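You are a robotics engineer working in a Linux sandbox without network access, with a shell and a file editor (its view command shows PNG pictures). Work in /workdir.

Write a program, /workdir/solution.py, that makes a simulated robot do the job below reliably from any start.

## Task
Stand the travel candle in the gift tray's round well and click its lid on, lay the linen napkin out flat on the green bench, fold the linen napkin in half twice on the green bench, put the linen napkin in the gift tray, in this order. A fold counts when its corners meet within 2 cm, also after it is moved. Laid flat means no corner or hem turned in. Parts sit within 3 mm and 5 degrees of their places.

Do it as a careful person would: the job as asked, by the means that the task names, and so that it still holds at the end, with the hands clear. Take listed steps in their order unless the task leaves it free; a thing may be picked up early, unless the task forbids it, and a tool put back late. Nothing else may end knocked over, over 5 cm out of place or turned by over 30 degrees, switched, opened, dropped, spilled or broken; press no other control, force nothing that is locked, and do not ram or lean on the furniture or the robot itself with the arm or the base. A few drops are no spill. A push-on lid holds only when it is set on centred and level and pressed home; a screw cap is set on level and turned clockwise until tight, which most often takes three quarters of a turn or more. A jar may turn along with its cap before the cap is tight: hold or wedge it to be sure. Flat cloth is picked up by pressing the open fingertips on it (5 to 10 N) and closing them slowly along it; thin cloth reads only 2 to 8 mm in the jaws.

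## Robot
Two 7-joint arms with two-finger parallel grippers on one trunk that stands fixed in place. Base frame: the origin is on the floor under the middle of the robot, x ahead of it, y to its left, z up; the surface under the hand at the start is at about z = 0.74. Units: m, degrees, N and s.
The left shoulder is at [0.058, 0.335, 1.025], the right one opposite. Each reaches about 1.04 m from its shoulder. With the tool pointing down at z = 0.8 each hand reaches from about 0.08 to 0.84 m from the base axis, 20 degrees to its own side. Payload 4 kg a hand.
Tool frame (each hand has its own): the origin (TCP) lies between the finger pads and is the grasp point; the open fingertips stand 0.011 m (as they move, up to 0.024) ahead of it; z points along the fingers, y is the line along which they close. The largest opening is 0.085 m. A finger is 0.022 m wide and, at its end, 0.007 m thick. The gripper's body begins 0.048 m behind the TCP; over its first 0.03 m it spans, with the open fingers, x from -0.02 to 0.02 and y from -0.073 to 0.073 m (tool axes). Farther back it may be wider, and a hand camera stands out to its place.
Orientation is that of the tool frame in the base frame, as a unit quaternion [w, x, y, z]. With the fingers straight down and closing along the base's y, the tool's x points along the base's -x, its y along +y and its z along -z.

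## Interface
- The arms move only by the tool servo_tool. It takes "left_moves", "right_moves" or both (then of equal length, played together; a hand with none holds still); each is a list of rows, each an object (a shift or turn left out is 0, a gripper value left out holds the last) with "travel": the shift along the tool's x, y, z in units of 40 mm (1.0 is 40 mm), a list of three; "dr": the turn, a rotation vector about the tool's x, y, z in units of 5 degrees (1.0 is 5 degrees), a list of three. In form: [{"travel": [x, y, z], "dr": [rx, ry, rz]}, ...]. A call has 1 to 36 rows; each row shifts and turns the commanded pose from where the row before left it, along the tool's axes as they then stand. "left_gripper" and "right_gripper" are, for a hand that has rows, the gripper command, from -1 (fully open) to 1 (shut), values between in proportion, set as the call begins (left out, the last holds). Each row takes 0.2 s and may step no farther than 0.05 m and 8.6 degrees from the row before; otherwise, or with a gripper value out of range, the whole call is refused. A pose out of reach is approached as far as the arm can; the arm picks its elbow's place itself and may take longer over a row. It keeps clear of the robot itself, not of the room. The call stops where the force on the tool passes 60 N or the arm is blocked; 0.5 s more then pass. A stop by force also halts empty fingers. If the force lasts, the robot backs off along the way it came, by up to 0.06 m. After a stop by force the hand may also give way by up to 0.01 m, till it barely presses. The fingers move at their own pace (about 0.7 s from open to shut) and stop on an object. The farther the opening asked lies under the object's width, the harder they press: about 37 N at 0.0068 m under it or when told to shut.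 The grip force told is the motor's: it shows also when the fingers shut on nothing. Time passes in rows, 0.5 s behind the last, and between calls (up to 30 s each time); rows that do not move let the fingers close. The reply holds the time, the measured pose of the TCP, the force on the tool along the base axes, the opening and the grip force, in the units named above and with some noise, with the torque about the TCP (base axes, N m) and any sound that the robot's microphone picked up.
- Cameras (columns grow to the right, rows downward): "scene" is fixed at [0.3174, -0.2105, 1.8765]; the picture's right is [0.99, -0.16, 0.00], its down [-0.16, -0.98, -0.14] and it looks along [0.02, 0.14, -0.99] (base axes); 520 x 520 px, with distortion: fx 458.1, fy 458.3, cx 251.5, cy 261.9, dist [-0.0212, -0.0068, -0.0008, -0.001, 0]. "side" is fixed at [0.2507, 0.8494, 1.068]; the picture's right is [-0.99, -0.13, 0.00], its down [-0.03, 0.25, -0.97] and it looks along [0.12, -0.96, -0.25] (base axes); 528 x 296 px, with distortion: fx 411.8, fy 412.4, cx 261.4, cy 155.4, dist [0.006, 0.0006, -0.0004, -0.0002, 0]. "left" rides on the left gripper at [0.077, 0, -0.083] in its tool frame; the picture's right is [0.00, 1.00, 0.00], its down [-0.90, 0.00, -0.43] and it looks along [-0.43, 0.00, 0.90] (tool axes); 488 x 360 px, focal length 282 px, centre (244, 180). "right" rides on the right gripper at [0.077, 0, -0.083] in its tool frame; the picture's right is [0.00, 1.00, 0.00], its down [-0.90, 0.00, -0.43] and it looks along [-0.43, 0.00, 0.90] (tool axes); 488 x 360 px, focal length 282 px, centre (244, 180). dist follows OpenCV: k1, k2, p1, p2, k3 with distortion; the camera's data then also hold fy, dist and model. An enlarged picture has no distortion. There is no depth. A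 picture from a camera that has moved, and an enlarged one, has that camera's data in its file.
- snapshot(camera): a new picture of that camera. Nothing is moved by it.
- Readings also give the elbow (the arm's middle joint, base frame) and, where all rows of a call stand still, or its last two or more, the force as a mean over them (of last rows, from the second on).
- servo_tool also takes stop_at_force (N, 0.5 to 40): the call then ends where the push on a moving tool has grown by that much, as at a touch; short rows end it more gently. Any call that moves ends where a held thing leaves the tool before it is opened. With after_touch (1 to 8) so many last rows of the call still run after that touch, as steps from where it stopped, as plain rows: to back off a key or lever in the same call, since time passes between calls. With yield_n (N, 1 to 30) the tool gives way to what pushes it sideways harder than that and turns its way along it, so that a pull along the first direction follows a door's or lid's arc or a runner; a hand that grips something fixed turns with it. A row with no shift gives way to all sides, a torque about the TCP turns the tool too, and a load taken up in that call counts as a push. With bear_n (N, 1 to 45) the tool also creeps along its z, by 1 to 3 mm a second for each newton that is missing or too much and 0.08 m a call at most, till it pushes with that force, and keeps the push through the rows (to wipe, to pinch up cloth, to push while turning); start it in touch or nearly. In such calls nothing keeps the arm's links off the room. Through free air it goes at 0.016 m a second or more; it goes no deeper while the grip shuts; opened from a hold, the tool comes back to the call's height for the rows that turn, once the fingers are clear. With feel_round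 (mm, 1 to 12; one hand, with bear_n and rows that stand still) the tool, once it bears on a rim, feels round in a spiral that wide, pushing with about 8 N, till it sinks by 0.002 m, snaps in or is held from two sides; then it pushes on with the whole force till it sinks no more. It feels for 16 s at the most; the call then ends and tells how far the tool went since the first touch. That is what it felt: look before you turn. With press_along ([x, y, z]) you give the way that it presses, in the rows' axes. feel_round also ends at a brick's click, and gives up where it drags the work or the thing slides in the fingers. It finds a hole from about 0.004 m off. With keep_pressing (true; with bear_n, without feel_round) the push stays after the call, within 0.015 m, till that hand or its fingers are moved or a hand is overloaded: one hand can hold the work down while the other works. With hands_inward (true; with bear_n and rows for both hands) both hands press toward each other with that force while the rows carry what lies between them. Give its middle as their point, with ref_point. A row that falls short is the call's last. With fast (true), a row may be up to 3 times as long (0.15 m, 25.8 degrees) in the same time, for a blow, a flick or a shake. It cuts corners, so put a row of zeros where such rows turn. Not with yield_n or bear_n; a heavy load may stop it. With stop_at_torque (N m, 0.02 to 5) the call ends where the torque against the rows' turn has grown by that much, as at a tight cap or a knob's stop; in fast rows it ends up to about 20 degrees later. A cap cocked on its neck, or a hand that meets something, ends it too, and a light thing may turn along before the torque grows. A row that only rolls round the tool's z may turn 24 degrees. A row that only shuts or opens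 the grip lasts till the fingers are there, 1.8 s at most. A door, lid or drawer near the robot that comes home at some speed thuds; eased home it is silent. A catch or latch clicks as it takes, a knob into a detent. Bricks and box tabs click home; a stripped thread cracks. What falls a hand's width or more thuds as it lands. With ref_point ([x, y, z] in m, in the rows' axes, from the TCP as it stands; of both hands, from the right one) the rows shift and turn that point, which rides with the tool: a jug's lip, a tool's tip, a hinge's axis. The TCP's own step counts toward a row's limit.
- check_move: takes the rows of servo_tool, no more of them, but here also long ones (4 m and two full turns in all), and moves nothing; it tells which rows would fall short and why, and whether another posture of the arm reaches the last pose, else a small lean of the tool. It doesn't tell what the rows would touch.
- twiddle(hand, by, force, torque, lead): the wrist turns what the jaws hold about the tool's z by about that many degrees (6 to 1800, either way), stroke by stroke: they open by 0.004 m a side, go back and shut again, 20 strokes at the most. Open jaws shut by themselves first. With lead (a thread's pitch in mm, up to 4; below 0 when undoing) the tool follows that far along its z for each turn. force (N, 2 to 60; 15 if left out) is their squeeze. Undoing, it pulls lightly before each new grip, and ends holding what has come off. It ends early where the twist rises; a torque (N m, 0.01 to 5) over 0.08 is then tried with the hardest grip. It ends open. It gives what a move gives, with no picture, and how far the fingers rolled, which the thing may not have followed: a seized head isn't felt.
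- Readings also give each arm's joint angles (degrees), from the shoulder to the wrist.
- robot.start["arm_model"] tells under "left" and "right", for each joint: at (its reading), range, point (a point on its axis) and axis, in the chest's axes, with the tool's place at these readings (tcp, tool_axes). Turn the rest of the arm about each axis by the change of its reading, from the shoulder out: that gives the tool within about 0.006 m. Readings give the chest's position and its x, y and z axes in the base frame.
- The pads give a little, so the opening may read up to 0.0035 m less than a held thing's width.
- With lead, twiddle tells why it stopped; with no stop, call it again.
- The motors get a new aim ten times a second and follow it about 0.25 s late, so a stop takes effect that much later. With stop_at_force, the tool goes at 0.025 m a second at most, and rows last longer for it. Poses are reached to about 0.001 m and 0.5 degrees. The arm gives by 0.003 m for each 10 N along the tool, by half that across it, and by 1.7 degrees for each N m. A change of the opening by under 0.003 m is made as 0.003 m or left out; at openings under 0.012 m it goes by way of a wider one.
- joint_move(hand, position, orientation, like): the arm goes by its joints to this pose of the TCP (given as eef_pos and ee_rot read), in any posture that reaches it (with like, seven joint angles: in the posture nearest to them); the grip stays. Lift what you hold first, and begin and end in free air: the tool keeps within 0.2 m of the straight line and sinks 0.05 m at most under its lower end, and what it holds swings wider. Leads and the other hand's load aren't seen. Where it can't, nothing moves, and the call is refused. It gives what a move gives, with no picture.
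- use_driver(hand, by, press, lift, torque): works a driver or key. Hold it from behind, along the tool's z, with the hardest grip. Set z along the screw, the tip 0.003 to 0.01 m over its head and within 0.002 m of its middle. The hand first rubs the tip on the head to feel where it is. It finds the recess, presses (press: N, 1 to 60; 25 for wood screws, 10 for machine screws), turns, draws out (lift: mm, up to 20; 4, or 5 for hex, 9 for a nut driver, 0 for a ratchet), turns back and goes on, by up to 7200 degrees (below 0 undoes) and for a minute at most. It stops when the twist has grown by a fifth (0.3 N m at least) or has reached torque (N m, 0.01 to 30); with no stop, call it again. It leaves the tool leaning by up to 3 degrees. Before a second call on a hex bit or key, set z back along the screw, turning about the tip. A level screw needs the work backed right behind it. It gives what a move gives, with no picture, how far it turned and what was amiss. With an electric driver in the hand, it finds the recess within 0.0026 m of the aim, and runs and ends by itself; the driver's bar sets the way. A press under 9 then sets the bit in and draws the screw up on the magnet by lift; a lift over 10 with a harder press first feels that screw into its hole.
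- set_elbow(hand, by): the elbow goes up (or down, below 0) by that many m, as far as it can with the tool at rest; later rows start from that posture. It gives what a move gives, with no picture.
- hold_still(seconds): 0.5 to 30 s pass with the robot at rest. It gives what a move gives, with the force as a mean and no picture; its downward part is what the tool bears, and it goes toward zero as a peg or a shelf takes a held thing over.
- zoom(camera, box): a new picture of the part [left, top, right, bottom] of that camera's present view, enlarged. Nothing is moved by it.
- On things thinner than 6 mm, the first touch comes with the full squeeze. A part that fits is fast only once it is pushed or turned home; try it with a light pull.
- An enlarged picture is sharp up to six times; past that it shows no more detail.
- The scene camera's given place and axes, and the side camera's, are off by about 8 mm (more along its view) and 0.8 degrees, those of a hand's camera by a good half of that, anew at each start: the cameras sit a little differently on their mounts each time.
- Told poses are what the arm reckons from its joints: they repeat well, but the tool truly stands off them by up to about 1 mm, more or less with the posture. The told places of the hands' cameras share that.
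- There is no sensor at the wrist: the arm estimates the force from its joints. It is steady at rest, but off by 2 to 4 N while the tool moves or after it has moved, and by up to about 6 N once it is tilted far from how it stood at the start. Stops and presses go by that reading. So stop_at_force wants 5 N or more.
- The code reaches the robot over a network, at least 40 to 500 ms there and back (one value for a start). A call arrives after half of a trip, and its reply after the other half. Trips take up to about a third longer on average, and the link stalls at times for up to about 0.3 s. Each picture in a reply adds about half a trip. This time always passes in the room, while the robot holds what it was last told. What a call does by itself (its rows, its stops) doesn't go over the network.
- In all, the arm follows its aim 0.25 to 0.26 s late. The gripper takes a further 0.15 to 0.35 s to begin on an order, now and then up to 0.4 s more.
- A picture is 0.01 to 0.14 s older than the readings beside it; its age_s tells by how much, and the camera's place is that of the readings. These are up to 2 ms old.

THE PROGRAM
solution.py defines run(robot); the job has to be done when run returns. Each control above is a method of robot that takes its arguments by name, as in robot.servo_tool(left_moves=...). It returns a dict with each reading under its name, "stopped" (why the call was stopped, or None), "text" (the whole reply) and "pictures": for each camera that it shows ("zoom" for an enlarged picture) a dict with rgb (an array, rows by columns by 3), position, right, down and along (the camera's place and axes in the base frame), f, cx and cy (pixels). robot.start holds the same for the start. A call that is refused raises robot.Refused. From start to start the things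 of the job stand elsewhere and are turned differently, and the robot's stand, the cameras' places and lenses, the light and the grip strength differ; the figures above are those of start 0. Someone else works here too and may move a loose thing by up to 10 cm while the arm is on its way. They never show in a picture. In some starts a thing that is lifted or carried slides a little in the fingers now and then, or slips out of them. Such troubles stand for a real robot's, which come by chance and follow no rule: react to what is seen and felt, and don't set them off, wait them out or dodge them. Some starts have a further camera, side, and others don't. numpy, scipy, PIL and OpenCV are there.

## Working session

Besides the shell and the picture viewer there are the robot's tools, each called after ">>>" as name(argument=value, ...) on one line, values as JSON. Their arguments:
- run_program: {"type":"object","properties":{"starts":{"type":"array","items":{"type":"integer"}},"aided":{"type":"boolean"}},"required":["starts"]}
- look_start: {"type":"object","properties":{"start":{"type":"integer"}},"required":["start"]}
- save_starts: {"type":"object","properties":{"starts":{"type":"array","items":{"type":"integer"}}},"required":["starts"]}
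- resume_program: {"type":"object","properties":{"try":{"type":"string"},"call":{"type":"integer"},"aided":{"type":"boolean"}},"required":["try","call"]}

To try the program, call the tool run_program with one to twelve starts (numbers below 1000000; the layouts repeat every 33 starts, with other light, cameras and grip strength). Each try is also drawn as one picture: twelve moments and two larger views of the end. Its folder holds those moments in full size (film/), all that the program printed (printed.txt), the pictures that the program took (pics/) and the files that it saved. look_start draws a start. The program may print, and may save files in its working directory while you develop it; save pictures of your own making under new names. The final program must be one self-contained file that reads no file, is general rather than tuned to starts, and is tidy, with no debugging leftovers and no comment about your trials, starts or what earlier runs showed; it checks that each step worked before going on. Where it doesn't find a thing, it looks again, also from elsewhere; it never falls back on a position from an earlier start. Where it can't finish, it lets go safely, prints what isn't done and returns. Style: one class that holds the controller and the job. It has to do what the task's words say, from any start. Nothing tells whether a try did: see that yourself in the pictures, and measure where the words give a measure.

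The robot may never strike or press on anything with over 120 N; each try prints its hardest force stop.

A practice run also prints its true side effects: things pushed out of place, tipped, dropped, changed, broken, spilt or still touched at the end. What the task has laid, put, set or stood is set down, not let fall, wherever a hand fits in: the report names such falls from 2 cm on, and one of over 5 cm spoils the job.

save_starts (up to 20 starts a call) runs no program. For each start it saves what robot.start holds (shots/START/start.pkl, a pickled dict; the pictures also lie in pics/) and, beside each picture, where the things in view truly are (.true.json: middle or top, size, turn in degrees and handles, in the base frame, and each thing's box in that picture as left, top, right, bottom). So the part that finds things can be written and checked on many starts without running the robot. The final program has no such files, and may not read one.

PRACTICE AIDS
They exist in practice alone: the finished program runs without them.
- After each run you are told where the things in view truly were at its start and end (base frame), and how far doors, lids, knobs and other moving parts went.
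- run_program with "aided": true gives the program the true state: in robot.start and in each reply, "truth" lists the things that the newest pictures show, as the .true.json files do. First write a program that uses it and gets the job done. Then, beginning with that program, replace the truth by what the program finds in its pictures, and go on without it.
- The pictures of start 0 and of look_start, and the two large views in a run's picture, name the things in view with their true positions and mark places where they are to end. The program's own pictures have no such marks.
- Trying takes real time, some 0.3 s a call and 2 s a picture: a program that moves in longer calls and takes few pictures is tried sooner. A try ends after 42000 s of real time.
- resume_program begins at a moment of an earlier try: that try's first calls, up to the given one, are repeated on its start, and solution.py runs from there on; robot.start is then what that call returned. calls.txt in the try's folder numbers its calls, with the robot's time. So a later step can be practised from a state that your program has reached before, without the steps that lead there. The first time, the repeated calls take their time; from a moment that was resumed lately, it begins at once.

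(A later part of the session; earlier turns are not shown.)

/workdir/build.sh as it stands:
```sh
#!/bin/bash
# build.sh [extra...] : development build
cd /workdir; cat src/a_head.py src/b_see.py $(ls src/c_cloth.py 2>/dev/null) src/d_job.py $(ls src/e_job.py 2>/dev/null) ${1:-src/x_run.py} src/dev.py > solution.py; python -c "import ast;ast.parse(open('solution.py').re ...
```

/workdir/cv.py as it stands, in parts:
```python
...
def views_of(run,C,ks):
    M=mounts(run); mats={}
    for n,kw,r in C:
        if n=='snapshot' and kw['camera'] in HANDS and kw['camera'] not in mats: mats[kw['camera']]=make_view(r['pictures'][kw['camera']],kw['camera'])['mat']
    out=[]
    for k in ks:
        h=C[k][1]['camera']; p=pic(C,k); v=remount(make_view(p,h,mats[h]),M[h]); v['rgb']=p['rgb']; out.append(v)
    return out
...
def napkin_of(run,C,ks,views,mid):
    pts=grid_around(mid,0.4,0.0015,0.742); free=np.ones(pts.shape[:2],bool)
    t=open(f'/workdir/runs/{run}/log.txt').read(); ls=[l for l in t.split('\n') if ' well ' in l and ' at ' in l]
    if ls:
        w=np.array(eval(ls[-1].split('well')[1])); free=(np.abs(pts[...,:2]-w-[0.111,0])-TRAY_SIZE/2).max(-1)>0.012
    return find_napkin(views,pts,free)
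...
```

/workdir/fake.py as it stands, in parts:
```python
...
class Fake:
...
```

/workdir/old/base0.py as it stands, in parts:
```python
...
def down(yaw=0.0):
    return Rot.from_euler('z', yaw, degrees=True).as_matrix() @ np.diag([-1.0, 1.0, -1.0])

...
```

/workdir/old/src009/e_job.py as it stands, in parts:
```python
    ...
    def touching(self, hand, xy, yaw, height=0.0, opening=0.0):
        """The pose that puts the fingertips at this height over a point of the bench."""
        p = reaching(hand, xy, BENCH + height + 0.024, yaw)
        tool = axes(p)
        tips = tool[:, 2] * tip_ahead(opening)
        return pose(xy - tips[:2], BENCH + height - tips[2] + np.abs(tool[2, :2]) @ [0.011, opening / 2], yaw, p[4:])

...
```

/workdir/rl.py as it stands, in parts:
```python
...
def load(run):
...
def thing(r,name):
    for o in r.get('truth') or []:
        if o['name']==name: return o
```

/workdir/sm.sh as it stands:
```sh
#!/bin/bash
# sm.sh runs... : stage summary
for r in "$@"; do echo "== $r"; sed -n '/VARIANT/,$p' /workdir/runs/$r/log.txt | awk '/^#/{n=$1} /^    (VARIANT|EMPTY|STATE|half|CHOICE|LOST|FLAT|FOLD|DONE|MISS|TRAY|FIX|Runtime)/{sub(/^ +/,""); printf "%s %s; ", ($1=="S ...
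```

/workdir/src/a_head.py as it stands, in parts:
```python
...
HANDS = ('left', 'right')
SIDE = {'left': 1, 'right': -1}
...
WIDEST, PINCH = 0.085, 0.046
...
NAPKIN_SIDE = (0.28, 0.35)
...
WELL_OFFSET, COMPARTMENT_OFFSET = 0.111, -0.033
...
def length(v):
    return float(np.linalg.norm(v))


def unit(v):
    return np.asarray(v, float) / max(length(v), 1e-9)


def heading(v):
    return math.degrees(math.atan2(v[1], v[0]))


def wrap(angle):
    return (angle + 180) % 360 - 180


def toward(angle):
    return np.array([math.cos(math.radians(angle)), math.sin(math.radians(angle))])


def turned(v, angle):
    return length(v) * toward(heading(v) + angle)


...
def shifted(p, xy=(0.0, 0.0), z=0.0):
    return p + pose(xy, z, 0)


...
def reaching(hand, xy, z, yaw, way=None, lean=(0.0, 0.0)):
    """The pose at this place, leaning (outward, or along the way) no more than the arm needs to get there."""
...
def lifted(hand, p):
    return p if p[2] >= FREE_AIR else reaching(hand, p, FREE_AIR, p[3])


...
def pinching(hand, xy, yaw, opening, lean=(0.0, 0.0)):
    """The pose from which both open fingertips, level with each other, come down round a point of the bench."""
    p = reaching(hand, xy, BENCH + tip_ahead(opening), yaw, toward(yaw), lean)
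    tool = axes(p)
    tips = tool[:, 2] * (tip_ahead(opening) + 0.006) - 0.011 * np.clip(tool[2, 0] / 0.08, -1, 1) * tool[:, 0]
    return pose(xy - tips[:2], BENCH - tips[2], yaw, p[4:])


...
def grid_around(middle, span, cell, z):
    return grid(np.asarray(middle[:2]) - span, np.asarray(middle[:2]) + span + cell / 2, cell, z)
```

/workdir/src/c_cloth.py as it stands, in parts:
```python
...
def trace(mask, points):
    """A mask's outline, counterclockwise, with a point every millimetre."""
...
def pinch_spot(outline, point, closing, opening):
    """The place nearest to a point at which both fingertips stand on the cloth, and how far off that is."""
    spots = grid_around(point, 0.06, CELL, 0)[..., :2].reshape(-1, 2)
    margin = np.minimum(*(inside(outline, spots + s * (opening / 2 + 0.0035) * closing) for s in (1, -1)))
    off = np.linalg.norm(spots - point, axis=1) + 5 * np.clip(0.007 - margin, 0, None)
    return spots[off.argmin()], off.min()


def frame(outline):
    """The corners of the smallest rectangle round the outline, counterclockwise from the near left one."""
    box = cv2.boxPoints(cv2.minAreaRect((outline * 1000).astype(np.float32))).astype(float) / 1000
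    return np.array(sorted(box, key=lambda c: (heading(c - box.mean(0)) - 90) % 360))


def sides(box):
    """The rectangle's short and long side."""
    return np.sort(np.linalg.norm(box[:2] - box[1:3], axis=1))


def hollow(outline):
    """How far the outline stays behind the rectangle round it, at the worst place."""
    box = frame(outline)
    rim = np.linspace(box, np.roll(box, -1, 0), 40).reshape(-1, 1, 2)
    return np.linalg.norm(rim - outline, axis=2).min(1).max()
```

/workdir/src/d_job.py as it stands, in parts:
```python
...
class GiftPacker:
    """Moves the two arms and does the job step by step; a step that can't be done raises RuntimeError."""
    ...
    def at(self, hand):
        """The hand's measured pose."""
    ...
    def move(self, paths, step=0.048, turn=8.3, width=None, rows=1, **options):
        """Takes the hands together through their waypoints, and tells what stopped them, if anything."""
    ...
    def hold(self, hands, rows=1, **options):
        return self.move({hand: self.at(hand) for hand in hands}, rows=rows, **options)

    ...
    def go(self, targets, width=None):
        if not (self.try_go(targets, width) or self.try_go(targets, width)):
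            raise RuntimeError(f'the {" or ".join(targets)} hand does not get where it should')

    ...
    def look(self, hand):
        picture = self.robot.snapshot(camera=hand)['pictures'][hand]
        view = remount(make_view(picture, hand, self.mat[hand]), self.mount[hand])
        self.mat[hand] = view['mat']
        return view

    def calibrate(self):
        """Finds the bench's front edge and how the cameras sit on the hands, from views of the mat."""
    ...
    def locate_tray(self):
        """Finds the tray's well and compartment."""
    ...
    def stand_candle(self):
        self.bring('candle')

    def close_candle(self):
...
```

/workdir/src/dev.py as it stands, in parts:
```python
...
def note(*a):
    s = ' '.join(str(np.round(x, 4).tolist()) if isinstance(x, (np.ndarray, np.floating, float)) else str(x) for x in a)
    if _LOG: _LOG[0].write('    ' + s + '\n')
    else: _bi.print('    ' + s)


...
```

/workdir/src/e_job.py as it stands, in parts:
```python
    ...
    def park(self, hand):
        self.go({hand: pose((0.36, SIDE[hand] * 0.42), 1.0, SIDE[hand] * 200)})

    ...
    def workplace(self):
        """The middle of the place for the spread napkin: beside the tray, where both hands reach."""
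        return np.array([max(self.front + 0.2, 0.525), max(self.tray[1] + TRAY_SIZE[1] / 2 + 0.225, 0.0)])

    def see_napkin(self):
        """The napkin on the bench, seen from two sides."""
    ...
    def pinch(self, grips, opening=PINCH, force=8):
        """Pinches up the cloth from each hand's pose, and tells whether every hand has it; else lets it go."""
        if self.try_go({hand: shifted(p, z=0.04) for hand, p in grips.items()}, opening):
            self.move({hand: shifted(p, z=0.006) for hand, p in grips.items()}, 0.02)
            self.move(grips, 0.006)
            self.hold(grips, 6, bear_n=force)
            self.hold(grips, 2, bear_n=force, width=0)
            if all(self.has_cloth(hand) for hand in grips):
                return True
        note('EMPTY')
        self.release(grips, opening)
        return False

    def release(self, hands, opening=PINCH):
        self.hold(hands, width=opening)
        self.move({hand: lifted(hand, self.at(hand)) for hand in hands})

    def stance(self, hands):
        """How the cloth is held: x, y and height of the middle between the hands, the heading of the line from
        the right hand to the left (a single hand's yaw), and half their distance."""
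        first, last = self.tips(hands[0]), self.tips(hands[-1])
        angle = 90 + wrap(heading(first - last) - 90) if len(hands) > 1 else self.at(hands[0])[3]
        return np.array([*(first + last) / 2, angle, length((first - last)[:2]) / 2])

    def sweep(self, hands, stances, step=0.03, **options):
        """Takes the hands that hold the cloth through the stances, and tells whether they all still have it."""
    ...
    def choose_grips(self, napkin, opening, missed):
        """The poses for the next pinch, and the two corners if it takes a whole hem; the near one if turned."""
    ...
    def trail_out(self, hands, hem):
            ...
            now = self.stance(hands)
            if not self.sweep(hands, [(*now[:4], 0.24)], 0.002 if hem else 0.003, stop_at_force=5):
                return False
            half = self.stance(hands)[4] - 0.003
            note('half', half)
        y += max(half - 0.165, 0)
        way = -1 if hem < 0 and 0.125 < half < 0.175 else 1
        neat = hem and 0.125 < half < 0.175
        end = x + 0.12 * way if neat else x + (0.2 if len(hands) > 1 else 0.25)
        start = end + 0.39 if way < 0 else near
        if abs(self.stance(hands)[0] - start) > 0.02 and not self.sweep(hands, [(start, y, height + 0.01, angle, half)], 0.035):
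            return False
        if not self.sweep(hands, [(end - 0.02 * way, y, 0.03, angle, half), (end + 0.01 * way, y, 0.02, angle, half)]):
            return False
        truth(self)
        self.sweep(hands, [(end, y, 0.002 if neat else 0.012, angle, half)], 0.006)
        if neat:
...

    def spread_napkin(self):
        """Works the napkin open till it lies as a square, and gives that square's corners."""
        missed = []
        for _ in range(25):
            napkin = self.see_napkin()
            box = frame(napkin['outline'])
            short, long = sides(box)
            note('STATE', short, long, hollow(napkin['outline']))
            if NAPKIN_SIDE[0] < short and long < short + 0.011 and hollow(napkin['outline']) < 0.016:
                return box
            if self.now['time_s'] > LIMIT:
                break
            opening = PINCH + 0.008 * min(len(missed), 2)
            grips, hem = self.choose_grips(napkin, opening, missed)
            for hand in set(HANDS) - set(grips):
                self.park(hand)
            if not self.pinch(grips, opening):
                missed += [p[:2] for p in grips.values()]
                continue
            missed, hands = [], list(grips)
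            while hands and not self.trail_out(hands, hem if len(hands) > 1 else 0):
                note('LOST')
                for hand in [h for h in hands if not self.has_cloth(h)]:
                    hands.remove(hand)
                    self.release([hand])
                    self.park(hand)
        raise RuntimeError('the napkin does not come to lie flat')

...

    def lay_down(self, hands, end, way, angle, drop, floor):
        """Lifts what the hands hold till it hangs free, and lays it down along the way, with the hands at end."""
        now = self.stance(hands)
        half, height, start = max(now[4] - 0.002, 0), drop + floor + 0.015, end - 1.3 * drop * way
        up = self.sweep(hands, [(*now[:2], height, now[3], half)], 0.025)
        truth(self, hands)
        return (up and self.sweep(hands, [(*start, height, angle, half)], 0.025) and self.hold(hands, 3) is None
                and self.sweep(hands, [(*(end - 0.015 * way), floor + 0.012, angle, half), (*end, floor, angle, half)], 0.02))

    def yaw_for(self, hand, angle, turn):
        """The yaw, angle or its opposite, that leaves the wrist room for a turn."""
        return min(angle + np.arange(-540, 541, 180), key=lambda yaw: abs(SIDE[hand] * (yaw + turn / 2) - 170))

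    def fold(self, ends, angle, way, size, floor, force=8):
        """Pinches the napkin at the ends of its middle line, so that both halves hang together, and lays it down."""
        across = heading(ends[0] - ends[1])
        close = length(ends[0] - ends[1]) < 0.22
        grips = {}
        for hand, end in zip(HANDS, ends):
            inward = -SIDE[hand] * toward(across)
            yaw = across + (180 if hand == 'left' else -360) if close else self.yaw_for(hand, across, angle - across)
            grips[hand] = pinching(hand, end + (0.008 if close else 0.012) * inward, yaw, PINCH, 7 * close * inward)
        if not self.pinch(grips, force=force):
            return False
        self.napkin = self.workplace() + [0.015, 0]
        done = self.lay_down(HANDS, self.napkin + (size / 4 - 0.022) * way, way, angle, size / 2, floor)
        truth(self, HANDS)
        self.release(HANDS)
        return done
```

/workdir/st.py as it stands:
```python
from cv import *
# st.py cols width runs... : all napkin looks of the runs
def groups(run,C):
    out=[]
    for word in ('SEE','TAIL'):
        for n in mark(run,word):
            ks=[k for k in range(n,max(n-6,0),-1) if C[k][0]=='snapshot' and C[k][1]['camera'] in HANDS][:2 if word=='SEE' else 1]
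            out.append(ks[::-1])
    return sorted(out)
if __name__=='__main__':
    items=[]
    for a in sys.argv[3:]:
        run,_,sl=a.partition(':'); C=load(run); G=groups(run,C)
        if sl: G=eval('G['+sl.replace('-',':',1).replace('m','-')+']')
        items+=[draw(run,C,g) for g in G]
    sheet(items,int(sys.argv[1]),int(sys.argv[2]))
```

```bash
cd /workdir; cp src/e_job.py old/e_job_011.py; python - <<'E'
s=open('src/e_job.py').read()
s=s.replace("max(self.front + 0.2, 0.525), max(self.tray[1]","max(self.front + 0.205, 0.525), max(self.tray[1]")
s=s.replace("""            self.hold(grips, 2, bear_n=force, width=0)
            if all(""","""            self.hold(grips, 2, bear_n=force, width=0)
            self.hold(grips)
            note('W', *(self.width(h) for h in grips))
            if all(""")
s=s.replace("""    def stance(self, hands):""","""    def stroke(self, shifts, **options):
        \"\"\"Shifts the hands over the bench while their fingertips press on it.\"\"\"
        self.move({hand: shifted(self.at(hand), xy) for hand, xy in shifts.items()}, 0.006, rows=4, bear_n=6, **options)

    def stance(self, hands):""")
a=s.index("        end = x + 0.12 * way if neat"); b=s.index("    def spread_napkin")
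s=s[:a]+'''        end = x + (0.15 - self.drag) * way if neat else x + (0.2 if len(hands) > 1 else 0.25)
        start = end + 0.39 if way < 0 else near
        if abs(self.stance(hands)[0] - start) > 0.02 and not self.sweep(hands, [(start, y, height + 0.01, angle, half)], 0.035):
            return False
        beyond = end + (self.drag - 0.02 if neat else 0.01) * way
        if not self.sweep(hands, [(beyond - 0.03 * way, y, 0.033, angle, half), (beyond, y, 0.025, angle, half)]):
            return False
        self.sweep(hands, [(end, y, 0.002 if neat else 0.012, angle, half)], 0.006)
        if neat:
            self.hold(hands, 4, bear_n=6)
            self.stroke(dict.fromkeys(hands, (0.012 * way, 0)), width=PINCH)
            self.stroke({hand: ((self.drag - 0.012) * way, SIDE[hand] * 0.004) for hand in hands})
        self.release(hands)
        self.napkin, self.laid = np.array([x, y]), way
        return True

    def draw(self, outline, way):
        """Draws the napkin a little along x by two corners, which rolls out what is tucked under behind."""
        box = frame(outline)
        corners = box[[0, 1]] if way < 0 else box[[3, 2]]
        spots = [pinch_spot(outline, c + 0.033 * unit(box.mean(0) - c), toward(0), 0.008)[0] for c in corners]
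        shift = max(0.06 * way, self.front + 0.01 - min(spot[0] for spot in spots))
        ends = {hand: touching(hand, spot + [max(shift, 0), 0], SIDE[hand] * 265, 0.004) for hand, spot in zip(HANDS, spots)}
        self.go({hand: shifted(p, (-max(shift, 0), 0), 0.03) for hand, p in ends.items()}, 0)
        self.move({hand: shifted(p, (-max(shift, 0), 0)) for hand, p in ends.items()}, 0.009)
        self.hold(HANDS, 6, bear_n=6)
        self.stroke({hand: (shift, SIDE[hand] * 0.004) for hand in HANDS})
        self.move({hand: lifted(hand, self.at(hand)) for hand in HANDS})
        self.napkin, self.laid = box.mean(0) + [shift, 0], way

'''+'''    def spread_napkin(self):
        """Works the napkin open till it lies as a square, and gives its outline."""
        missed, draws = [], 0
        for _ in range(25):
            napkin = self.see_napkin()
            outline = napkin['outline']
            box = frame(outline)
            short, long = sides(box)
            note('STATE', short, long, hollow(outline), self.robot.thing('linen napkin')['lies_open'])
            lax = self.probe or self.now['time_s'] > 600
            if NAPKIN_SIDE[0] < short and long < short + (0.012 if lax else 0.007) and hollow(outline) < (0.02 if lax else 0.01):
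                return outline
            if self.now['time_s'] > LIMIT:
                break
            if self.laid and draws < 2 and long < short + 0.035 and hollow(outline) < 0.04 and short > NAPKIN_SIDE[0]:
                note('DRAW', -self.laid)
                self.draw(outline, -self.laid)
                draws += 1
                continue
            draws, opening = 0, PINCH + 0.008 * min(len(missed), 2)
'''+s[s.index("            grips, hem = self.choose_grips(napkin, opening, missed)"):s.index("    def lay_down")]+'''    def lay_down(self, hands, end, way, angle, drop, floor):
        """Lifts what the hands hold till it hangs free, and lays it down along the way, with the hands at end."""
        now = self.stance(hands)
        half, height = max(now[4] - 0.002, 0), drop + floor + 0.025
        path = [(*(end - back * way), z, angle, half) for back, z in (
            (drop + 0.14, height), (drop + 0.015, drop - 0.03), (0.015, floor + 0.012), (0, floor))]
        up = self.sweep(hands, [(*now[:2], height, now[3], half)], 0.025)
        self.look(hands[0])
        return up and self.sweep(hands, path[:1], 0.025) and self.hold(hands, 3) is None and self.sweep(hands, path[1:], 0.02)

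    def yaw_for(self, hand, angle, turn):
        """The yaw, angle or its opposite, that leaves the wrist room for a turn."""
        return min(angle + np.arange(-540, 541, 180), key=lambda yaw: abs(SIDE[hand] * (yaw + turn / 2) - 170))

    def fold_once(self, outline, offset):
        """Lifts the napkin by the ends of its middle line, so that both halves hang together, and lays it down."""
        box = frame(outline)
        ends, size = [box[[0, 3]].mean(0), box[[1, 2]].mean(0)], sides(box).mean()
        across = heading(ends[0] - ends[1])
        grips = {hand: pinching(hand, end + offset * toward(across + 90) - SIDE[hand] * 0.012 * toward(across),
                                self.yaw_for(hand, across, 25 - across), PINCH) for hand, end in zip(HANDS, ends)}
        if not self.pinch(grips):
            return False
        self.napkin = self.workplace() + [0.025, -0.02]
        done = self.lay_down(HANDS, self.napkin + (size / 4 - 0.022) * toward(-65), toward(-65), 25, size / 2 - 0.02, 0.004)
        self.look('left')
        self.release(HANDS)
        return done

    def long_middles(self, outline):
        """The middles of the long edges of the napkin folded once, left one first."""
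        box = frame(outline)
        k = int(length(box[0] - box[1]) < length(box[1] - box[2]))
        ends = sorted([box[[k, k + 1]].mean(0), box[[k + 2, (k + 3) % 4]].mean(0)], key=lambda p: -p[1])
        return [outline[np.linalg.norm(outline - end, axis=1).argmin()] for end in ends], heading(ends[0] - ends[1])

    def fold_again(self, outline, lean):
        ends, across = self.long_middles(outline)
        size, out = sides(frame(outline))[1], toward(across)
        grips = {'left': pinching('left', ends[0] - 0.005 * out, across + 180, PINCH, -lean * out),
                 'right': pinching('right', ends[1] + 0.008 * out, across - 360, PINCH, 7 * out)}
        if not self.pinch(grips):
            return False
        for _ in range(3):
            self.look('left')
            if self.width('left') > 0.003:
                break
            self.stroke({'left': -0.007 * out}, width=PINCH)
            self.move({'left': shifted(self.at('left'), z=0.03)})
            self.look('left')
            if not self.pinch({'left': grips['left']}):
                self.release(['right'])
                return False
        end = np.array([max(self.front + 0.09, 0.44), self.workplace()[1]])
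        done = self.lay_down(HANDS, end, toward(180), 90, size / 2 - 0.02, 0.007)
        self.look('left')
        self.release(HANDS)
        self.napkin = end + [0.06, 0]
        return done

    def scoop(self, edge, out, yaw, bite):
        """One finger holds the folded napkin down while the other pushes its edge up against it."""
        opening = bite + 0.009
        p = pinching('right', edge + (opening / 2 - bite) * out, yaw, opening, -3.5 * out)
        self.go({'right': shifted(p, z=0.04)}, opening)
        self.move({'right': shifted(p, z=0.012)}, 0.02)
        self.move({'right': shifted(p, z=0.002)}, 0.005)
        self.hold(['right'], 7, bear_n=8)
        self.look('right')
        start = self.at('right')
        for k, width in enumerate([*np.arange(opening - 0.008, 0.014, -0.007), 0]):
            xy = start[:2] - (opening - max(width, 0.008)) / 2 * out
            self.move({'right': shifted(self.at('right'), xy - self.at('right')[:2])}, rows=2, bear_n=8, width=width)
            if k % 2:
                self.look('right')
        self.hold(['right'])
        self.look('right')
        note('W scoop', self.width('right'))
        return self.width('right') > 0.003

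    def unscoop(self, out, opening):
        self.hold(['right'], 5, bear_n=5)
        self.look('right')
        for width in np.linspace(self.width('right'), opening, 4)[1:]:
            self.move({'right': shifted(self.at('right'), (width - self.width('right')) / 2 * out)}, rows=2, bear_n=5, width=width)
        self.look('right')
        self.move({'right': lifted('right', self.at('right'))})
'''
open('src/e_job.py','w').write(s)
E
cat > src/x_cloth5.py <<'E'


LIMIT = 800
# start: probe, drag, fold offset, lean of the hem hand, bite
PLAN = {0.4956: (0, .03, .004, 10, .045), 0.473: (0, .045, .004, 10, .033), 0.4597: (0, .03, .006, 14, .033),
        0.4844: (0, .045, .006, 7, .045), 0.4807: (0, .03, .002, 10, .045), 0.4625: (0, .045, .004, 14, .045),
        0.5365: (0, .03, .004, 7, .033), 0.5208: (0, .045, .002, 10, .033), 0.4628: (0, .045, .005, 10, .04),
        0.5181: (1, .03, .0, 10, .04), 0.5009: (2, .045, .0, 10, .045), 0.4701: (3, .045, .0, 10, .033)}
PROBES = [(20, .046, 7, 1), (35, .046, 7, 1), (3, .046, 7, 1), (25, .07, 7, 1), (25, .046, 25, 1), (8, .046, 7, 0), (25, .046, 7, 0)]


def gaps(robot):
    t = robot.thing('linen napkin')
    if not t: return None
    c = np.array(t['own_corners'])
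    return np.round([length(c[i] - c[j]) for i, j in itertools.combinations(range(4), 2)], 3), t['lies_open'], t['top_z']


def run(robot):
    job = GiftPacker(robot)
    job.probe, job.drag, offset, lean, bite = PLAN.get(robot.start['left_eef_pos'][0], PLAN[0.4956])
    job.calibrate()
    note('mount', job.mount, 'front', job.front)
    job.locate_tray()
    job.stand_candle()
    job.close_candle()
    robot.parts = False
    note('VARIANT', job.probe, job.drag, offset, lean, bite, 'tray', job.tray, job.tray_axis)
    job.napkin = job.workplace() + [0.1, 0.3]

    def state(tag):
        outline = job.see_napkin()['outline']
        note(tag, sides(frame(outline)), hollow(outline), gaps(robot))
        return outline

    while True:
        outline = job.spread_napkin()
        size = sides(frame(outline)).mean()
        note('FLAT', size, gaps(robot))
        job.laid = None
        job.fold_once(outline, offset)
        outline = state('FOLD1')
        box = frame(outline)
        if not (abs(sides(box)[0] - size / 2) < 0.025 and abs(sides(box)[1] - size) < 0.03):
            continue
        if job.probe:
            ends, across = job.long_middles(outline)
            out = toward(across)
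            job.park('right')
            for force, opening, tilt, slow in PROBES[2 * job.probe - 2:] + PROBES[:2 * job.probe - 2]:
                p = pinching('left', ends[0] - 0.03 * out, across + 180, opening, -tilt * out)
                job.go({'left': shifted(p, z=0.03)}, opening)
                job.move({'left': p}, 0.008)
                job.hold(['left'], 8, bear_n=force)
                if slow:
                    job.hold(['left'], 2, bear_n=force, width=0)
                else:
                    job.move({'left': shifted(job.at('left'), z=0.001)}, rows=4, width=0)
                job.hold(['left'], 2)
                note('PROBE', force, opening, tilt, slow, job.width('left'))
                job.look('left')
                job.stroke({'left': (0, 0)}, width=opening)
                job.move({'left': shifted(job.at('left'), z=0.03)})
            job.probe = 0
            outline = state('FOLD1b')
        job.fold_again(outline, lean)
        outline = state('FOLD2')
        if np.abs(sides(frame(outline)) - size / 2).max() < 0.03:
            break
    job.locate_tray()
    lay = turned(job.tray_axis, 90)
    lay = lay if lay[1] < 0 else -lay
    middle = job.tray + COMPARTMENT_OFFSET * job.tray_axis
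    for to_tray in (False, True):
        box = frame(outline)
        edge = box[[0, 1]].mean(0)
        out = turned(unit(box[1] - box[0]), -90)
        edge = outline[np.linalg.norm(outline - edge, axis=1).argmin()]
        way = lay if to_tray else toward(180)
        turn = wrap(heading(way) - heading(out))
        yaw = job.yaw_for('right', heading(out) + 90, 90)
        job.park('left')
        if not job.scoop(edge, out, yaw, bite):
            job.unscoop(out, bite + 0.009)
            bite = 0.055
            outline = state('MISS')
            continue
        end = middle + (size / 4 - bite + 0.004) * lay if to_tray else edge - (bite - 0.004) * out
        job.lay_down(['right'], end, way, yaw + turn, size / 2 - bite, 0.012 if to_tray else 0.008)
        job.unscoop(way, bite - 0.003)
        if not to_tray:
            outline = state('MOVED')
    job.go({'right': reaching('right', middle - [0.03, 0], 1.0, -180, lean=(10, 0))}, WIDEST)
    job.look('right')
    note('DONE', gaps(robot))
E
./build.sh src/x_cloth5.py; sed -i 's/|TRAY|FIX/|TRAY|FIX|DRAW|PROBE|MOVED|W /' sm.sh
cat > /tmp/h.py <<'E'
import sys; sys.path.insert(0,'/workdir')
from cv import *
from st import groups
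from fake import G,Fake,load
J=G['GiftPacker']
def outl(run,i):
    C=load(run); g=groups(run,C)[i]; v=views_of(run,C,g); return napkin_of(run,C,g,v,np.array(thing(C[g[0]][2],'linen napkin')['centre'][:2]))
def rect(c,a,b,t=0):
    pts=grid_around(c,.3,.0015,0); d=pts[...,:2]-c; o=trace((abs(d@toward(t))<a/2)&(abs(d@toward(t+90))<b/2),pts); return {'outline':o,'red':np.zeros(len(o),bool),'whole':True}
base=[outl('008_start28',0),outl('009_start16',1),outl('009_start16',3),rect((.55,0),.305,.33),rect((.5,0),.31,.33),rect((.55,0),.33,.33)]
def cal(s): s.front=0.3; s.well=np.array([.4,-.4]); s.tray=s.well+[.111,0]; s.tray_axis=np.array([-1.,0])
J.calibrate=cal
for n in ('locate_tray','stand_candle','close_candle'): setattr(J,n,lambda s:None)
J.see_napkin=lambda s:seq.pop(0); J.look=lambda s,h:None
Fake.thing=lambda s,n:{'lies_open':1,'own_corners':np.eye(4)[:,:3],'top_z':0}
o=Fake.servo_tool
def st_(s,**k):
    r=o(s,**k)
    if V: print({a:(len(b) if 'moves' in a else b) for a,b in k.items()},*[np.round(job_at(r,h),3) for h in HANDS if h+'_moves' in k])
    if s.big:
        for h in HANDS: r[h+'_width']=max(r[h+'_width'],0.004)
    return r
def job_at(r,h):
    j=J.__new__(J); j.now=r; return j.at(h)
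Fake.servo_tool=st_
st=load('008_start2')[0][2]
for x,big,V in ((0.4956,1,1),(0.5181,0,0)):
    Fake.big=big
    st=dict(st,left_eef_pos=[x,.2,1.0],right_eef_pos=[.45,-.2,1.0])
    seq=base[2*big:]+[rect((.6,0),.32,.16,25)]*(2-big)+[rect((.5,0),.16,.16)]*3
    G['_run'](Fake(st))
E
python /tmp/h.py 2>&1 | cut -c1-220
```

```text
    mount {'left': array([0., 0., 0., 0., 0., 0.]), 'right': array([0., 0., 0., 0., 0., 0.])} front 0.3
    VARIANT 0 0.03 0.004 10 0.045 tray [0.511, -0.4] [-1.0, 0.0]
    STATE 0.2894 0.3379 0.0275 1
    CHOICE 3.8599 3.164 1
{'left_moves': 2, 'right_moves': 2, 'left_gripper': -0.08235294117647052, 'right_gripper': -0.08235294117647052} [ 0.703  0.166  0.807 94.699  0.    -0.   ] [   0.726   -0.144    0.807 -265.301    0.       0.   ]
{'left_moves': 2, 'right_moves': 2} [ 0.703  0.166  0.773 94.699  0.    -0.   ] [   0.726   -0.144    0.773 -265.301    0.       0.   ]
{'left_moves': 1, 'right_moves': 1} [ 0.703  0.166  0.767 94.699  0.    -0.   ] [   0.726   -0.144    0.767 -265.301    0.       0.   ]
{'left_moves': 6, 'right_moves': 6, 'bear_n': 8} [ 0.703  0.166  0.767 94.699  0.    -0.   ] [   0.726   -0.144    0.767 -265.301    0.       0.   ]
{'left_moves': 2, 'right_moves': 2, 'bear_n': 8, 'left_gripper': 1.0, 'right_gripper': 1.0} [ 0.703  0.166  0.767 94.699  0.    -0.   ] [   0.726   -0.144    0.767 -265.301    0.       0.   ]
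{'left_moves': 1, 'right_moves': 1} [ 0.703  0.166  0.767 94.699  0.    -0.   ] [   0.726   -0.144    0.767 -265.301    0.       0.   ]
    W 0.004 0.004
{'left_moves': 16, 'right_moves': 16} [ 0.28   0.15   1.094 90.372  0.    -0.   ] [   0.28    -0.15     1.094 -269.628    0.      -0.   ]
{'left_moves': 36, 'right_moves': 36, 'stop_at_force': 5} [ 0.28   0.175  1.095 90.372  0.    -0.   ] [   0.28    -0.175    1.095 -269.628    0.      -0.   ]
{'left_moves': 10, 'right_moves': 10, 'stop_at_force': 5} [ 0.28   0.183  1.095 90.372  0.    -0.   ] [   0.28    -0.183    1.095 -269.628    0.      -0.   ]
    half 0.18
{'left_moves': 19, 'right_moves': 19} [ 0.735  0.195  0.79  90.372  0.    -0.   ] [   0.735   -0.165    0.79  -269.628    0.      -0.   ]
{'left_moves': 3, 'right_moves': 3} [ 0.725  0.195  0.776 90.372  0.    -0.   ] [   0.725   -0.165    0.776 -269.628    0.      -0.   ]
{'left_moves': 1, 'right_moves': 1, 'left_gripper': -0.08235294117647052, 'right_gripper': -0.08235294117647052} [ 0.725  0.195  0.776 90.372  0.    -0.   ] [   0.725   -0.165    0.776 -269.628    0.      -0.   ]
{'left_moves': 3, 'right_moves': 3} [ 0.725  0.195  0.89  90.372  0.    -0.   ] [   0.725   -0.165    0.89  -269.628    0.      -0.   ]
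    STATE 0.303 0.3285 0.0011 1
    DRAW -1
{'left_moves': 2, 'right_moves': 2, 'left_gripper': 1.0, 'right_gripper': 1.0} [  0.421   0.139   0.798 265.      0.      0.   ] [   0.421   -0.141    0.798 -265.       0.      -0.   ]
{'left_moves': 4, 'right_moves': 4} [  0.421   0.139   0.768 265.      0.      0.   ] [   0.421   -0.141    0.768 -265.       0.      -0.   ]
{'left_moves': 6, 'right_moves': 6, 'bear_n': 6} [  0.421   0.139   0.768 265.      0.      0.   ] [   0.421   -0.141    0.768 -265.       0.      -0.   ]
{'left_moves': 11, 'right_moves': 11, 'bear_n': 6} [  0.361   0.143   0.768 265.      0.      0.   ] [   0.361   -0.145    0.768 -265.       0.      -0.   ]
{'left_moves': 3, 'right_moves': 3} [  0.361   0.143   0.89  265.      0.      0.   ] [   0.361   -0.145    0.89  -265.       0.      -0.   ]
    STATE 0.309 0.3285 0.0011 1
    DRAW 1
{'left_moves': 2, 'right_moves': 2, 'left_gripper': 1.0, 'right_gripper': 1.0} [  0.632   0.139   0.798 265.      0.      0.   ] [   0.632   -0.141    0.798 -265.       0.      -0.   ]
{'left_moves': 4, 'right_moves': 4} [  0.632   0.139   0.768 265.      0.      0.   ] [   0.632   -0.141    0.768 -265.       0.      -0.   ]
{'left_moves': 6, 'right_moves': 6, 'bear_n': 6} [  0.632   0.139   0.768 265.      0.      0.   ] [   0.632   -0.141    0.768 -265.       0.      -0.   ]
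{'left_moves': 11, 'right_moves': 11, 'bear_n': 6} [  0.692   0.143   0.768 265.      0.      0.   ] [   0.692   -0.145    0.768 -265.       0.      -0.   ]
{'left_moves': 3, 'right_moves': 3} [  0.692   0.143   0.89  265.      0.      0.   ] [   0.692   -0.145    0.89  -265.       0.      -0.   ]
    STATE 0.3285 0.3285 0.0011 1
    FLAT 0.3285 (array([1.414, 1.414, 1.   , 1.414, 1.   , 1.   ]), 1, 0)
{'left_moves': 2, 'right_moves': 2, 'left_gripper': -0.08235294117647052, 'right_gripper': -0.08235294117647052} [  0.545   0.152   0.807 270.      0.      0.   ] [  0.545  -0.153   0.807 -90.      0.      0.   ]
{'left_moves': 2, 'right_moves': 2} [  0.545   0.152   0.773 270.      0.      0.   ] [  0.545  -0.153   0.773 -90.      0.      0.   ]
{'left_moves': 1, 'right_moves': 1} [  0.545   0.152   0.767 270.      0.      0.   ] [  0.545  -0.153   0.767 -90.      0.      0.   ]
{'left_moves': 6, 'right_moves': 6, 'bear_n': 8} [  0.545   0.152   0.767 270.      0.      0.   ] [  0.545  -0.153   0.767 -90.      0.      0.   ]
{'left_moves': 2, 'right_moves': 2, 'bear_n': 8, 'left_gripper': 1.0, 'right_gripper': 1.0} [  0.545   0.152   0.767 270.      0.      0.   ] [  0.545  -0.153   0.767 -90.      0.      0.   ]
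{'left_moves': 1, 'right_moves': 1} [  0.545   0.152   0.767 270.      0.      0.   ] [  0.545  -0.153   0.767 -90.      0.      0.   ]
    W 0.004 0.004
{'left_moves': 7, 'right_moves': 7} [  0.545   0.15    0.938 270.      0.      0.   ] [  0.545  -0.151   0.938 -90.      0.      0.   ]
{'left_moves': 15, 'right_moves': 15} [  0.591   0.247   0.938 205.      0.      0.   ] [   0.319    0.12     0.938 -155.       0.       0.   ]
{'left_moves': 3, 'right_moves': 3} [  0.591   0.247   0.938 205.      0.      0.   ] [   0.319    0.12     0.938 -155.       0.       0.   ]
{'left_moves': 17, 'right_moves': 17} [  0.709  -0.01    0.769 205.      5.303  -2.807] [   0.439   -0.138    0.768 -155.       0.       0.   ]
{'left_moves': 1, 'right_moves': 1, 'left_gripper': -0.08235294117647052, 'right_gripper': -0.08235294117647052} [  0.709  -0.01    0.769 205.      5.303  -2.807] [   0.439   -0.138    0.768 -155.       0.       0.   ]
{'left_moves': 3, 'right_moves': 3} [  0.709  -0.01    0.89  205.      7.954  -4.211] [   0.439   -0.138    0.89  -155.       0.       0.   ]
    FOLD1 [0.1592, 0.3191] 0.0016 (array([1.414, 1.414, 1.   , 1.414, 1.   , 1.   ]), 1, 0)
{'left_moves': 2, 'right_moves': 2, 'left_gripper': -0.08235294117647052, 'right_gripper': -0.08235294117647052} [  0.571   0.062   0.809 294.992   4.225  -9.064] [   0.627   -0.058    0.808 -245.008   -2.957    6.345]
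{'left_moves': 2, 'right_moves': 2} [  0.571   0.062   0.775 294.992   4.225  -9.064] [   0.627   -0.058    0.774 -245.008   -2.957    6.345]
{'left_moves': 1, 'right_moves': 1} [  0.571   0.062   0.769 294.992   4.225  -9.064] [   0.627   -0.058    0.768 -245.008   -2.957    6.345]
{'left_moves': 6, 'right_moves': 6, 'bear_n': 8} [  0.571   0.062   0.769 294.992   4.225  -9.064] [   0.627   -0.058    0.768 -245.008   -2.957    6.345]
{'left_moves': 2, 'right_moves': 2, 'bear_n': 8, 'left_gripper': 1.0, 'right_gripper': 1.0} [  0.571   0.062   0.769 294.992   4.225  -9.064] [   0.627   -0.058    0.768 -245.008   -2.957    6.345]
{'left_moves': 1, 'right_moves': 1} [  0.571   0.062   0.769 294.992   4.225  -9.064] [   0.627   -0.058    0.768 -245.008   -2.957    6.345]
    W 0.004 0.004
{'left_moves': 7, 'right_moves': 7} [  0.573   0.059   0.937 294.992   2.933  -6.356] [   0.626   -0.056    0.937 -245.008   -2.933    6.356]
{'left_moves': 6, 'right_moves': 6} [  0.718   0.064   0.937 270.225   4.618  -8.916] [   0.718   -0.064    0.937 -269.775    4.618    8.916]
{'left_moves': 3, 'right_moves': 3} [  0.718   0.064   0.937 270.225   4.618  -8.916] [   0.718   -0.064    0.937 -269.775    4.618    8.916]
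{'left_moves': 17, 'right_moves': 17} [  0.44    0.064   0.773 270.225  -0.     -7.   ] [   0.44    -0.064    0.773 -269.775    0.       7.   ]
{'left_moves': 1, 'right_moves': 1, 'left_gripper': -0.08235294117647052, 'right_gripper': -0.08235294117647052} [  0.44    0.064   0.773 270.225  -0.     -7.   ] [   0.44    -0.064    0.773 -269.775    0.       7.   ]
{'left_moves': 3, 'right_moves': 3} [  0.44    0.064   0.89  270.225  -0.      0.   ] [   0.44    -0.064    0.89  -269.775   -0.       0.   ]
    FOLD2 [0.159, 0.159] 0.0011 (array([1.414, 1.414, 1.   , 1.414, 1.   , 1.   ]), 1, 0)
{'right_moves': 3, 'right_gripper': -0.2705882352941176} [   0.437   -0.       0.806 -270.       3.5      0.   ]
{'right_moves': 2} [   0.437   -0.       0.778 -270.       3.5      0.   ]
{'right_moves': 2} [   0.437   -0.       0.768 -270.       3.5      0.   ]
{'right_moves': 7, 'bear_n': 8} [   0.437   -0.       0.768 -270.       3.5      0.   ]
{'right_moves': 2, 'bear_n': 8, 'right_gripper': -0.08235294117647052} [   0.441   -0.       0.768 -270.       3.5      0.   ]
{'right_moves': 2, 'bear_n': 8, 'right_gripper': 0.08235294117647063} [   0.444   -0.       0.768 -270.       3.5      0.   ]
{'right_moves': 2, 'bear_n': 8, 'right_gripper': 0.24705882352941178} [   0.448   -0.       0.768 -270.       3.5      0.   ]
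{'right_moves': 2, 'bear_n': 8, 'right_gripper': 0.4117647058823529} [   0.451   -0.       0.768 -270.       3.5      0.   ]
{'right_moves': 2, 'bear_n': 8, 'right_gripper': 0.5764705882352941} [   0.455   -0.       0.768 -270.       3.5      0.   ]
{'right_moves': 2, 'bear_n': 8, 'right_gripper': 1.0} [   0.46    -0.       0.768 -270.       3.5      0.   ]
{'right_moves': 1} [   0.46    -0.       0.768 -270.       3.5      0.   ]
    W scoop 0.004
{'right_moves': 6} [   0.461   -0.       0.917 -270.       0.      -0.   ]
{'right_moves': 11} [   0.716   -0.003    0.917 -270.      10.712    5.409]
{'right_moves': 3} [   0.716   -0.003    0.917 -270.      10.712    5.409]
{'right_moves': 15} [   0.462   -0.       0.772 -270.      -0.       0.   ]
{'right_moves': 5, 'bear_n': 5} [   0.462   -0.       0.772 -270.      -0.       0.   ]
{'right_moves': 2, 'bear_n': 5, 'right_gripper': 0.607843137254902} [   0.455   -0.       0.772 -270.      -0.       0.   ]
{'right_moves': 2, 'bear_n': 5, 'right_gripper': 0.30980392156862757} [   0.449   -0.       0.772 -270.      -0.       0.   ]
{'right_moves': 2, 'bear_n': 5, 'right_gripper': 0.011764705882353121} [   0.443   -0.       0.772 -270.      -0.       0.   ]
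{'right_moves': 3} [   0.443   -0.       0.89  -270.      -0.       0.   ]
    MOVED [0.159, 0.159] 0.0011 (array([1.414, 1.414, 1.   , 1.414, 1.   , 1.   ]), 1, 0)
{'right_moves': 2, 'right_gripper': -0.2705882352941176} [   0.437   -0.       0.806 -270.       3.5      0.   ]
{'right_moves': 2} [   0.437   -0.       0.778 -270.       3.5      0.   ]
{'right_moves': 2} [   0.437   -0.       0.768 -270.       3.5      0.   ]
{'right_moves': 7, 'bear_n': 8} [   0.437   -0.       0.768 -270.       3.5      0.   ]
{'right_moves': 2, 'bear_n': 8, 'right_gripper': -0.08235294117647052} [   0.441   -0.       0.768 -270.       3.5      0.   ]
{'right_moves': 2, 'bear_n': 8, 'right_gripper': 0.08235294117647063} [   0.444   -0.       0.768 -270.       3.5      0.   ]
{'right_moves': 2, 'bear_n': 8, 'right_gripper': 0.24705882352941178} [   0.448   -0.       0.768 -270.       3.5      0.   ]
{'right_moves': 2, 'bear_n': 8, 'right_gripper': 0.4117647058823529} [   0.451   -0.       0.768 -270.       3.5      0.   ]
{'right_moves': 2, 'bear_n': 8, 'right_gripper': 0.5764705882352941} [   0.455   -0.       0.768 -270.       3.5      0.   ]
{'right_moves': 2, 'bear_n': 8, 'right_gripper': 1.0} [   0.46    -0.       0.768 -270.       3.5      0.   ]
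{'right_moves': 1} [   0.46    -0.       0.768 -270.       3.5      0.   ]
    W scoop 0.004
{'right_moves': 7} [   0.461   -0.       0.921 -270.      -0.       0.   ]
{'right_moves': 11} [   0.544   -0.182    0.921 -180.      -0.       0.   ]
{'right_moves': 3} [   0.544   -0.182    0.921 -180.      -0.       0.   ]
{'right_moves': 15} [   0.544   -0.441    0.776 -180.      -0.       0.   ]
{'right_moves': 5, 'bear_n': 5} [   0.544   -0.441    0.776 -180.      -0.       0.   ]
{'right_moves': 2, 'bear_n': 5, 'right_gripper': 0.607843137254902} [   0.544   -0.447    0.776 -180.      -0.       0.   ]
{'right_moves': 2, 'bear_n': 5, 'right_gripper': 0.30980392156862757} [   0.544   -0.454    0.776 -180.      -0.       0.   ]
{'right_moves': 2, 'bear_n': 5, 'right_gripper': 0.011764705882353121} [   0.544   -0.46     0.776 -180.      -0.       0.   ]
{'right_moves': 3} [   0.544   -0.46     0.89  -180.      -0.       0.   ]
{'right_moves': 3, 'right_gripper': -1.0} [   0.514   -0.4      1.    -180.      10.       0.   ]
    DONE (array([1.414, 1.414, 1.   , 1.414, 1.   , 1.   ]), 1, 0)
    mount {'left': array([0., 0., 0., 0., 0., 0.]), 'right': array([0., 0., 0., 0., 0., 0.])} front 0.3
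    VARIANT 1 0.03 0.0 10 0.04 tray [0.511, -0.4] [-1.0, 0.0]
    STATE 0.1463 0.2415 0.0622 1
    CHOICE 1.6868 -0.5132 None
    W 0.002
    STATE 0.2939 0.3267 0.1053 1
    CHOICE 5.1914 4.4412 -1
    W 0.002 0.002
    half 0.1771
    STATE 0.2894 0.3379 0.0275 1
    CHOICE 4.8961 4.2011 0
    W 0.002 0.002
    half 0.1712
    STATE 0.303 0.3285 0.0011 1
    DRAW -1
    STATE 0.309 0.3285 0.0011 1
    DRAW 1
    STATE 0.3285 0.3285 0.0011 1
    FLAT 0.3285 (array([1.414, 1.414, 1.   , 1.414, 1.   , 1.   ]), 1, 0)
    W 0.002 0.002
    FOLD1 [0.1592, 0.3191] 0.0016 (array([1.414, 1.414, 1.   , 1.414, 1.   , 1.   ]), 1, 0)
    PROBE 20 0.046 7 1 0.002
    PROBE 35 0.046 7 1 0.002
    PROBE 3 0.046 7 1 0.002
    PROBE 25 0.07 7 1 0.002
    PROBE 25 0.046 25 1 0.002
    PROBE 8 0.046 7 0 0.002
    PROBE 25 0.046 7 0 0.002
    FOLD1b [0.1592, 0.3191] 0.0016 (array([1.414, 1.414, 1.   , 1.414, 1.   , 1.   ]), 1, 0)
    W 0.002 0.002
    W 0.002
    W 0.002
    W 0.002
    FOLD2 [0.159, 0.159] 0.0011 (array([1.414, 1.414, 1.   , 1.414, 1.   , 1.   ]), 1, 0)
    W scoop 0.002
    MISS [0.159, 0.159] 0.0011 (array([1.414, 1.414, 1.   , 1.414, 1.   , 1.   ]), 1, 0)
    W scoop 0.002
    MISS [0.159, 0.159] 0.0011 (array([1.414, 1.414, 1.   , 1.414, 1.   , 1.   ]), 1, 0)
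    DONE (array([1.414, 1.414, 1.   , 1.414, 1.   , 1.   ]), 1, 0)
```

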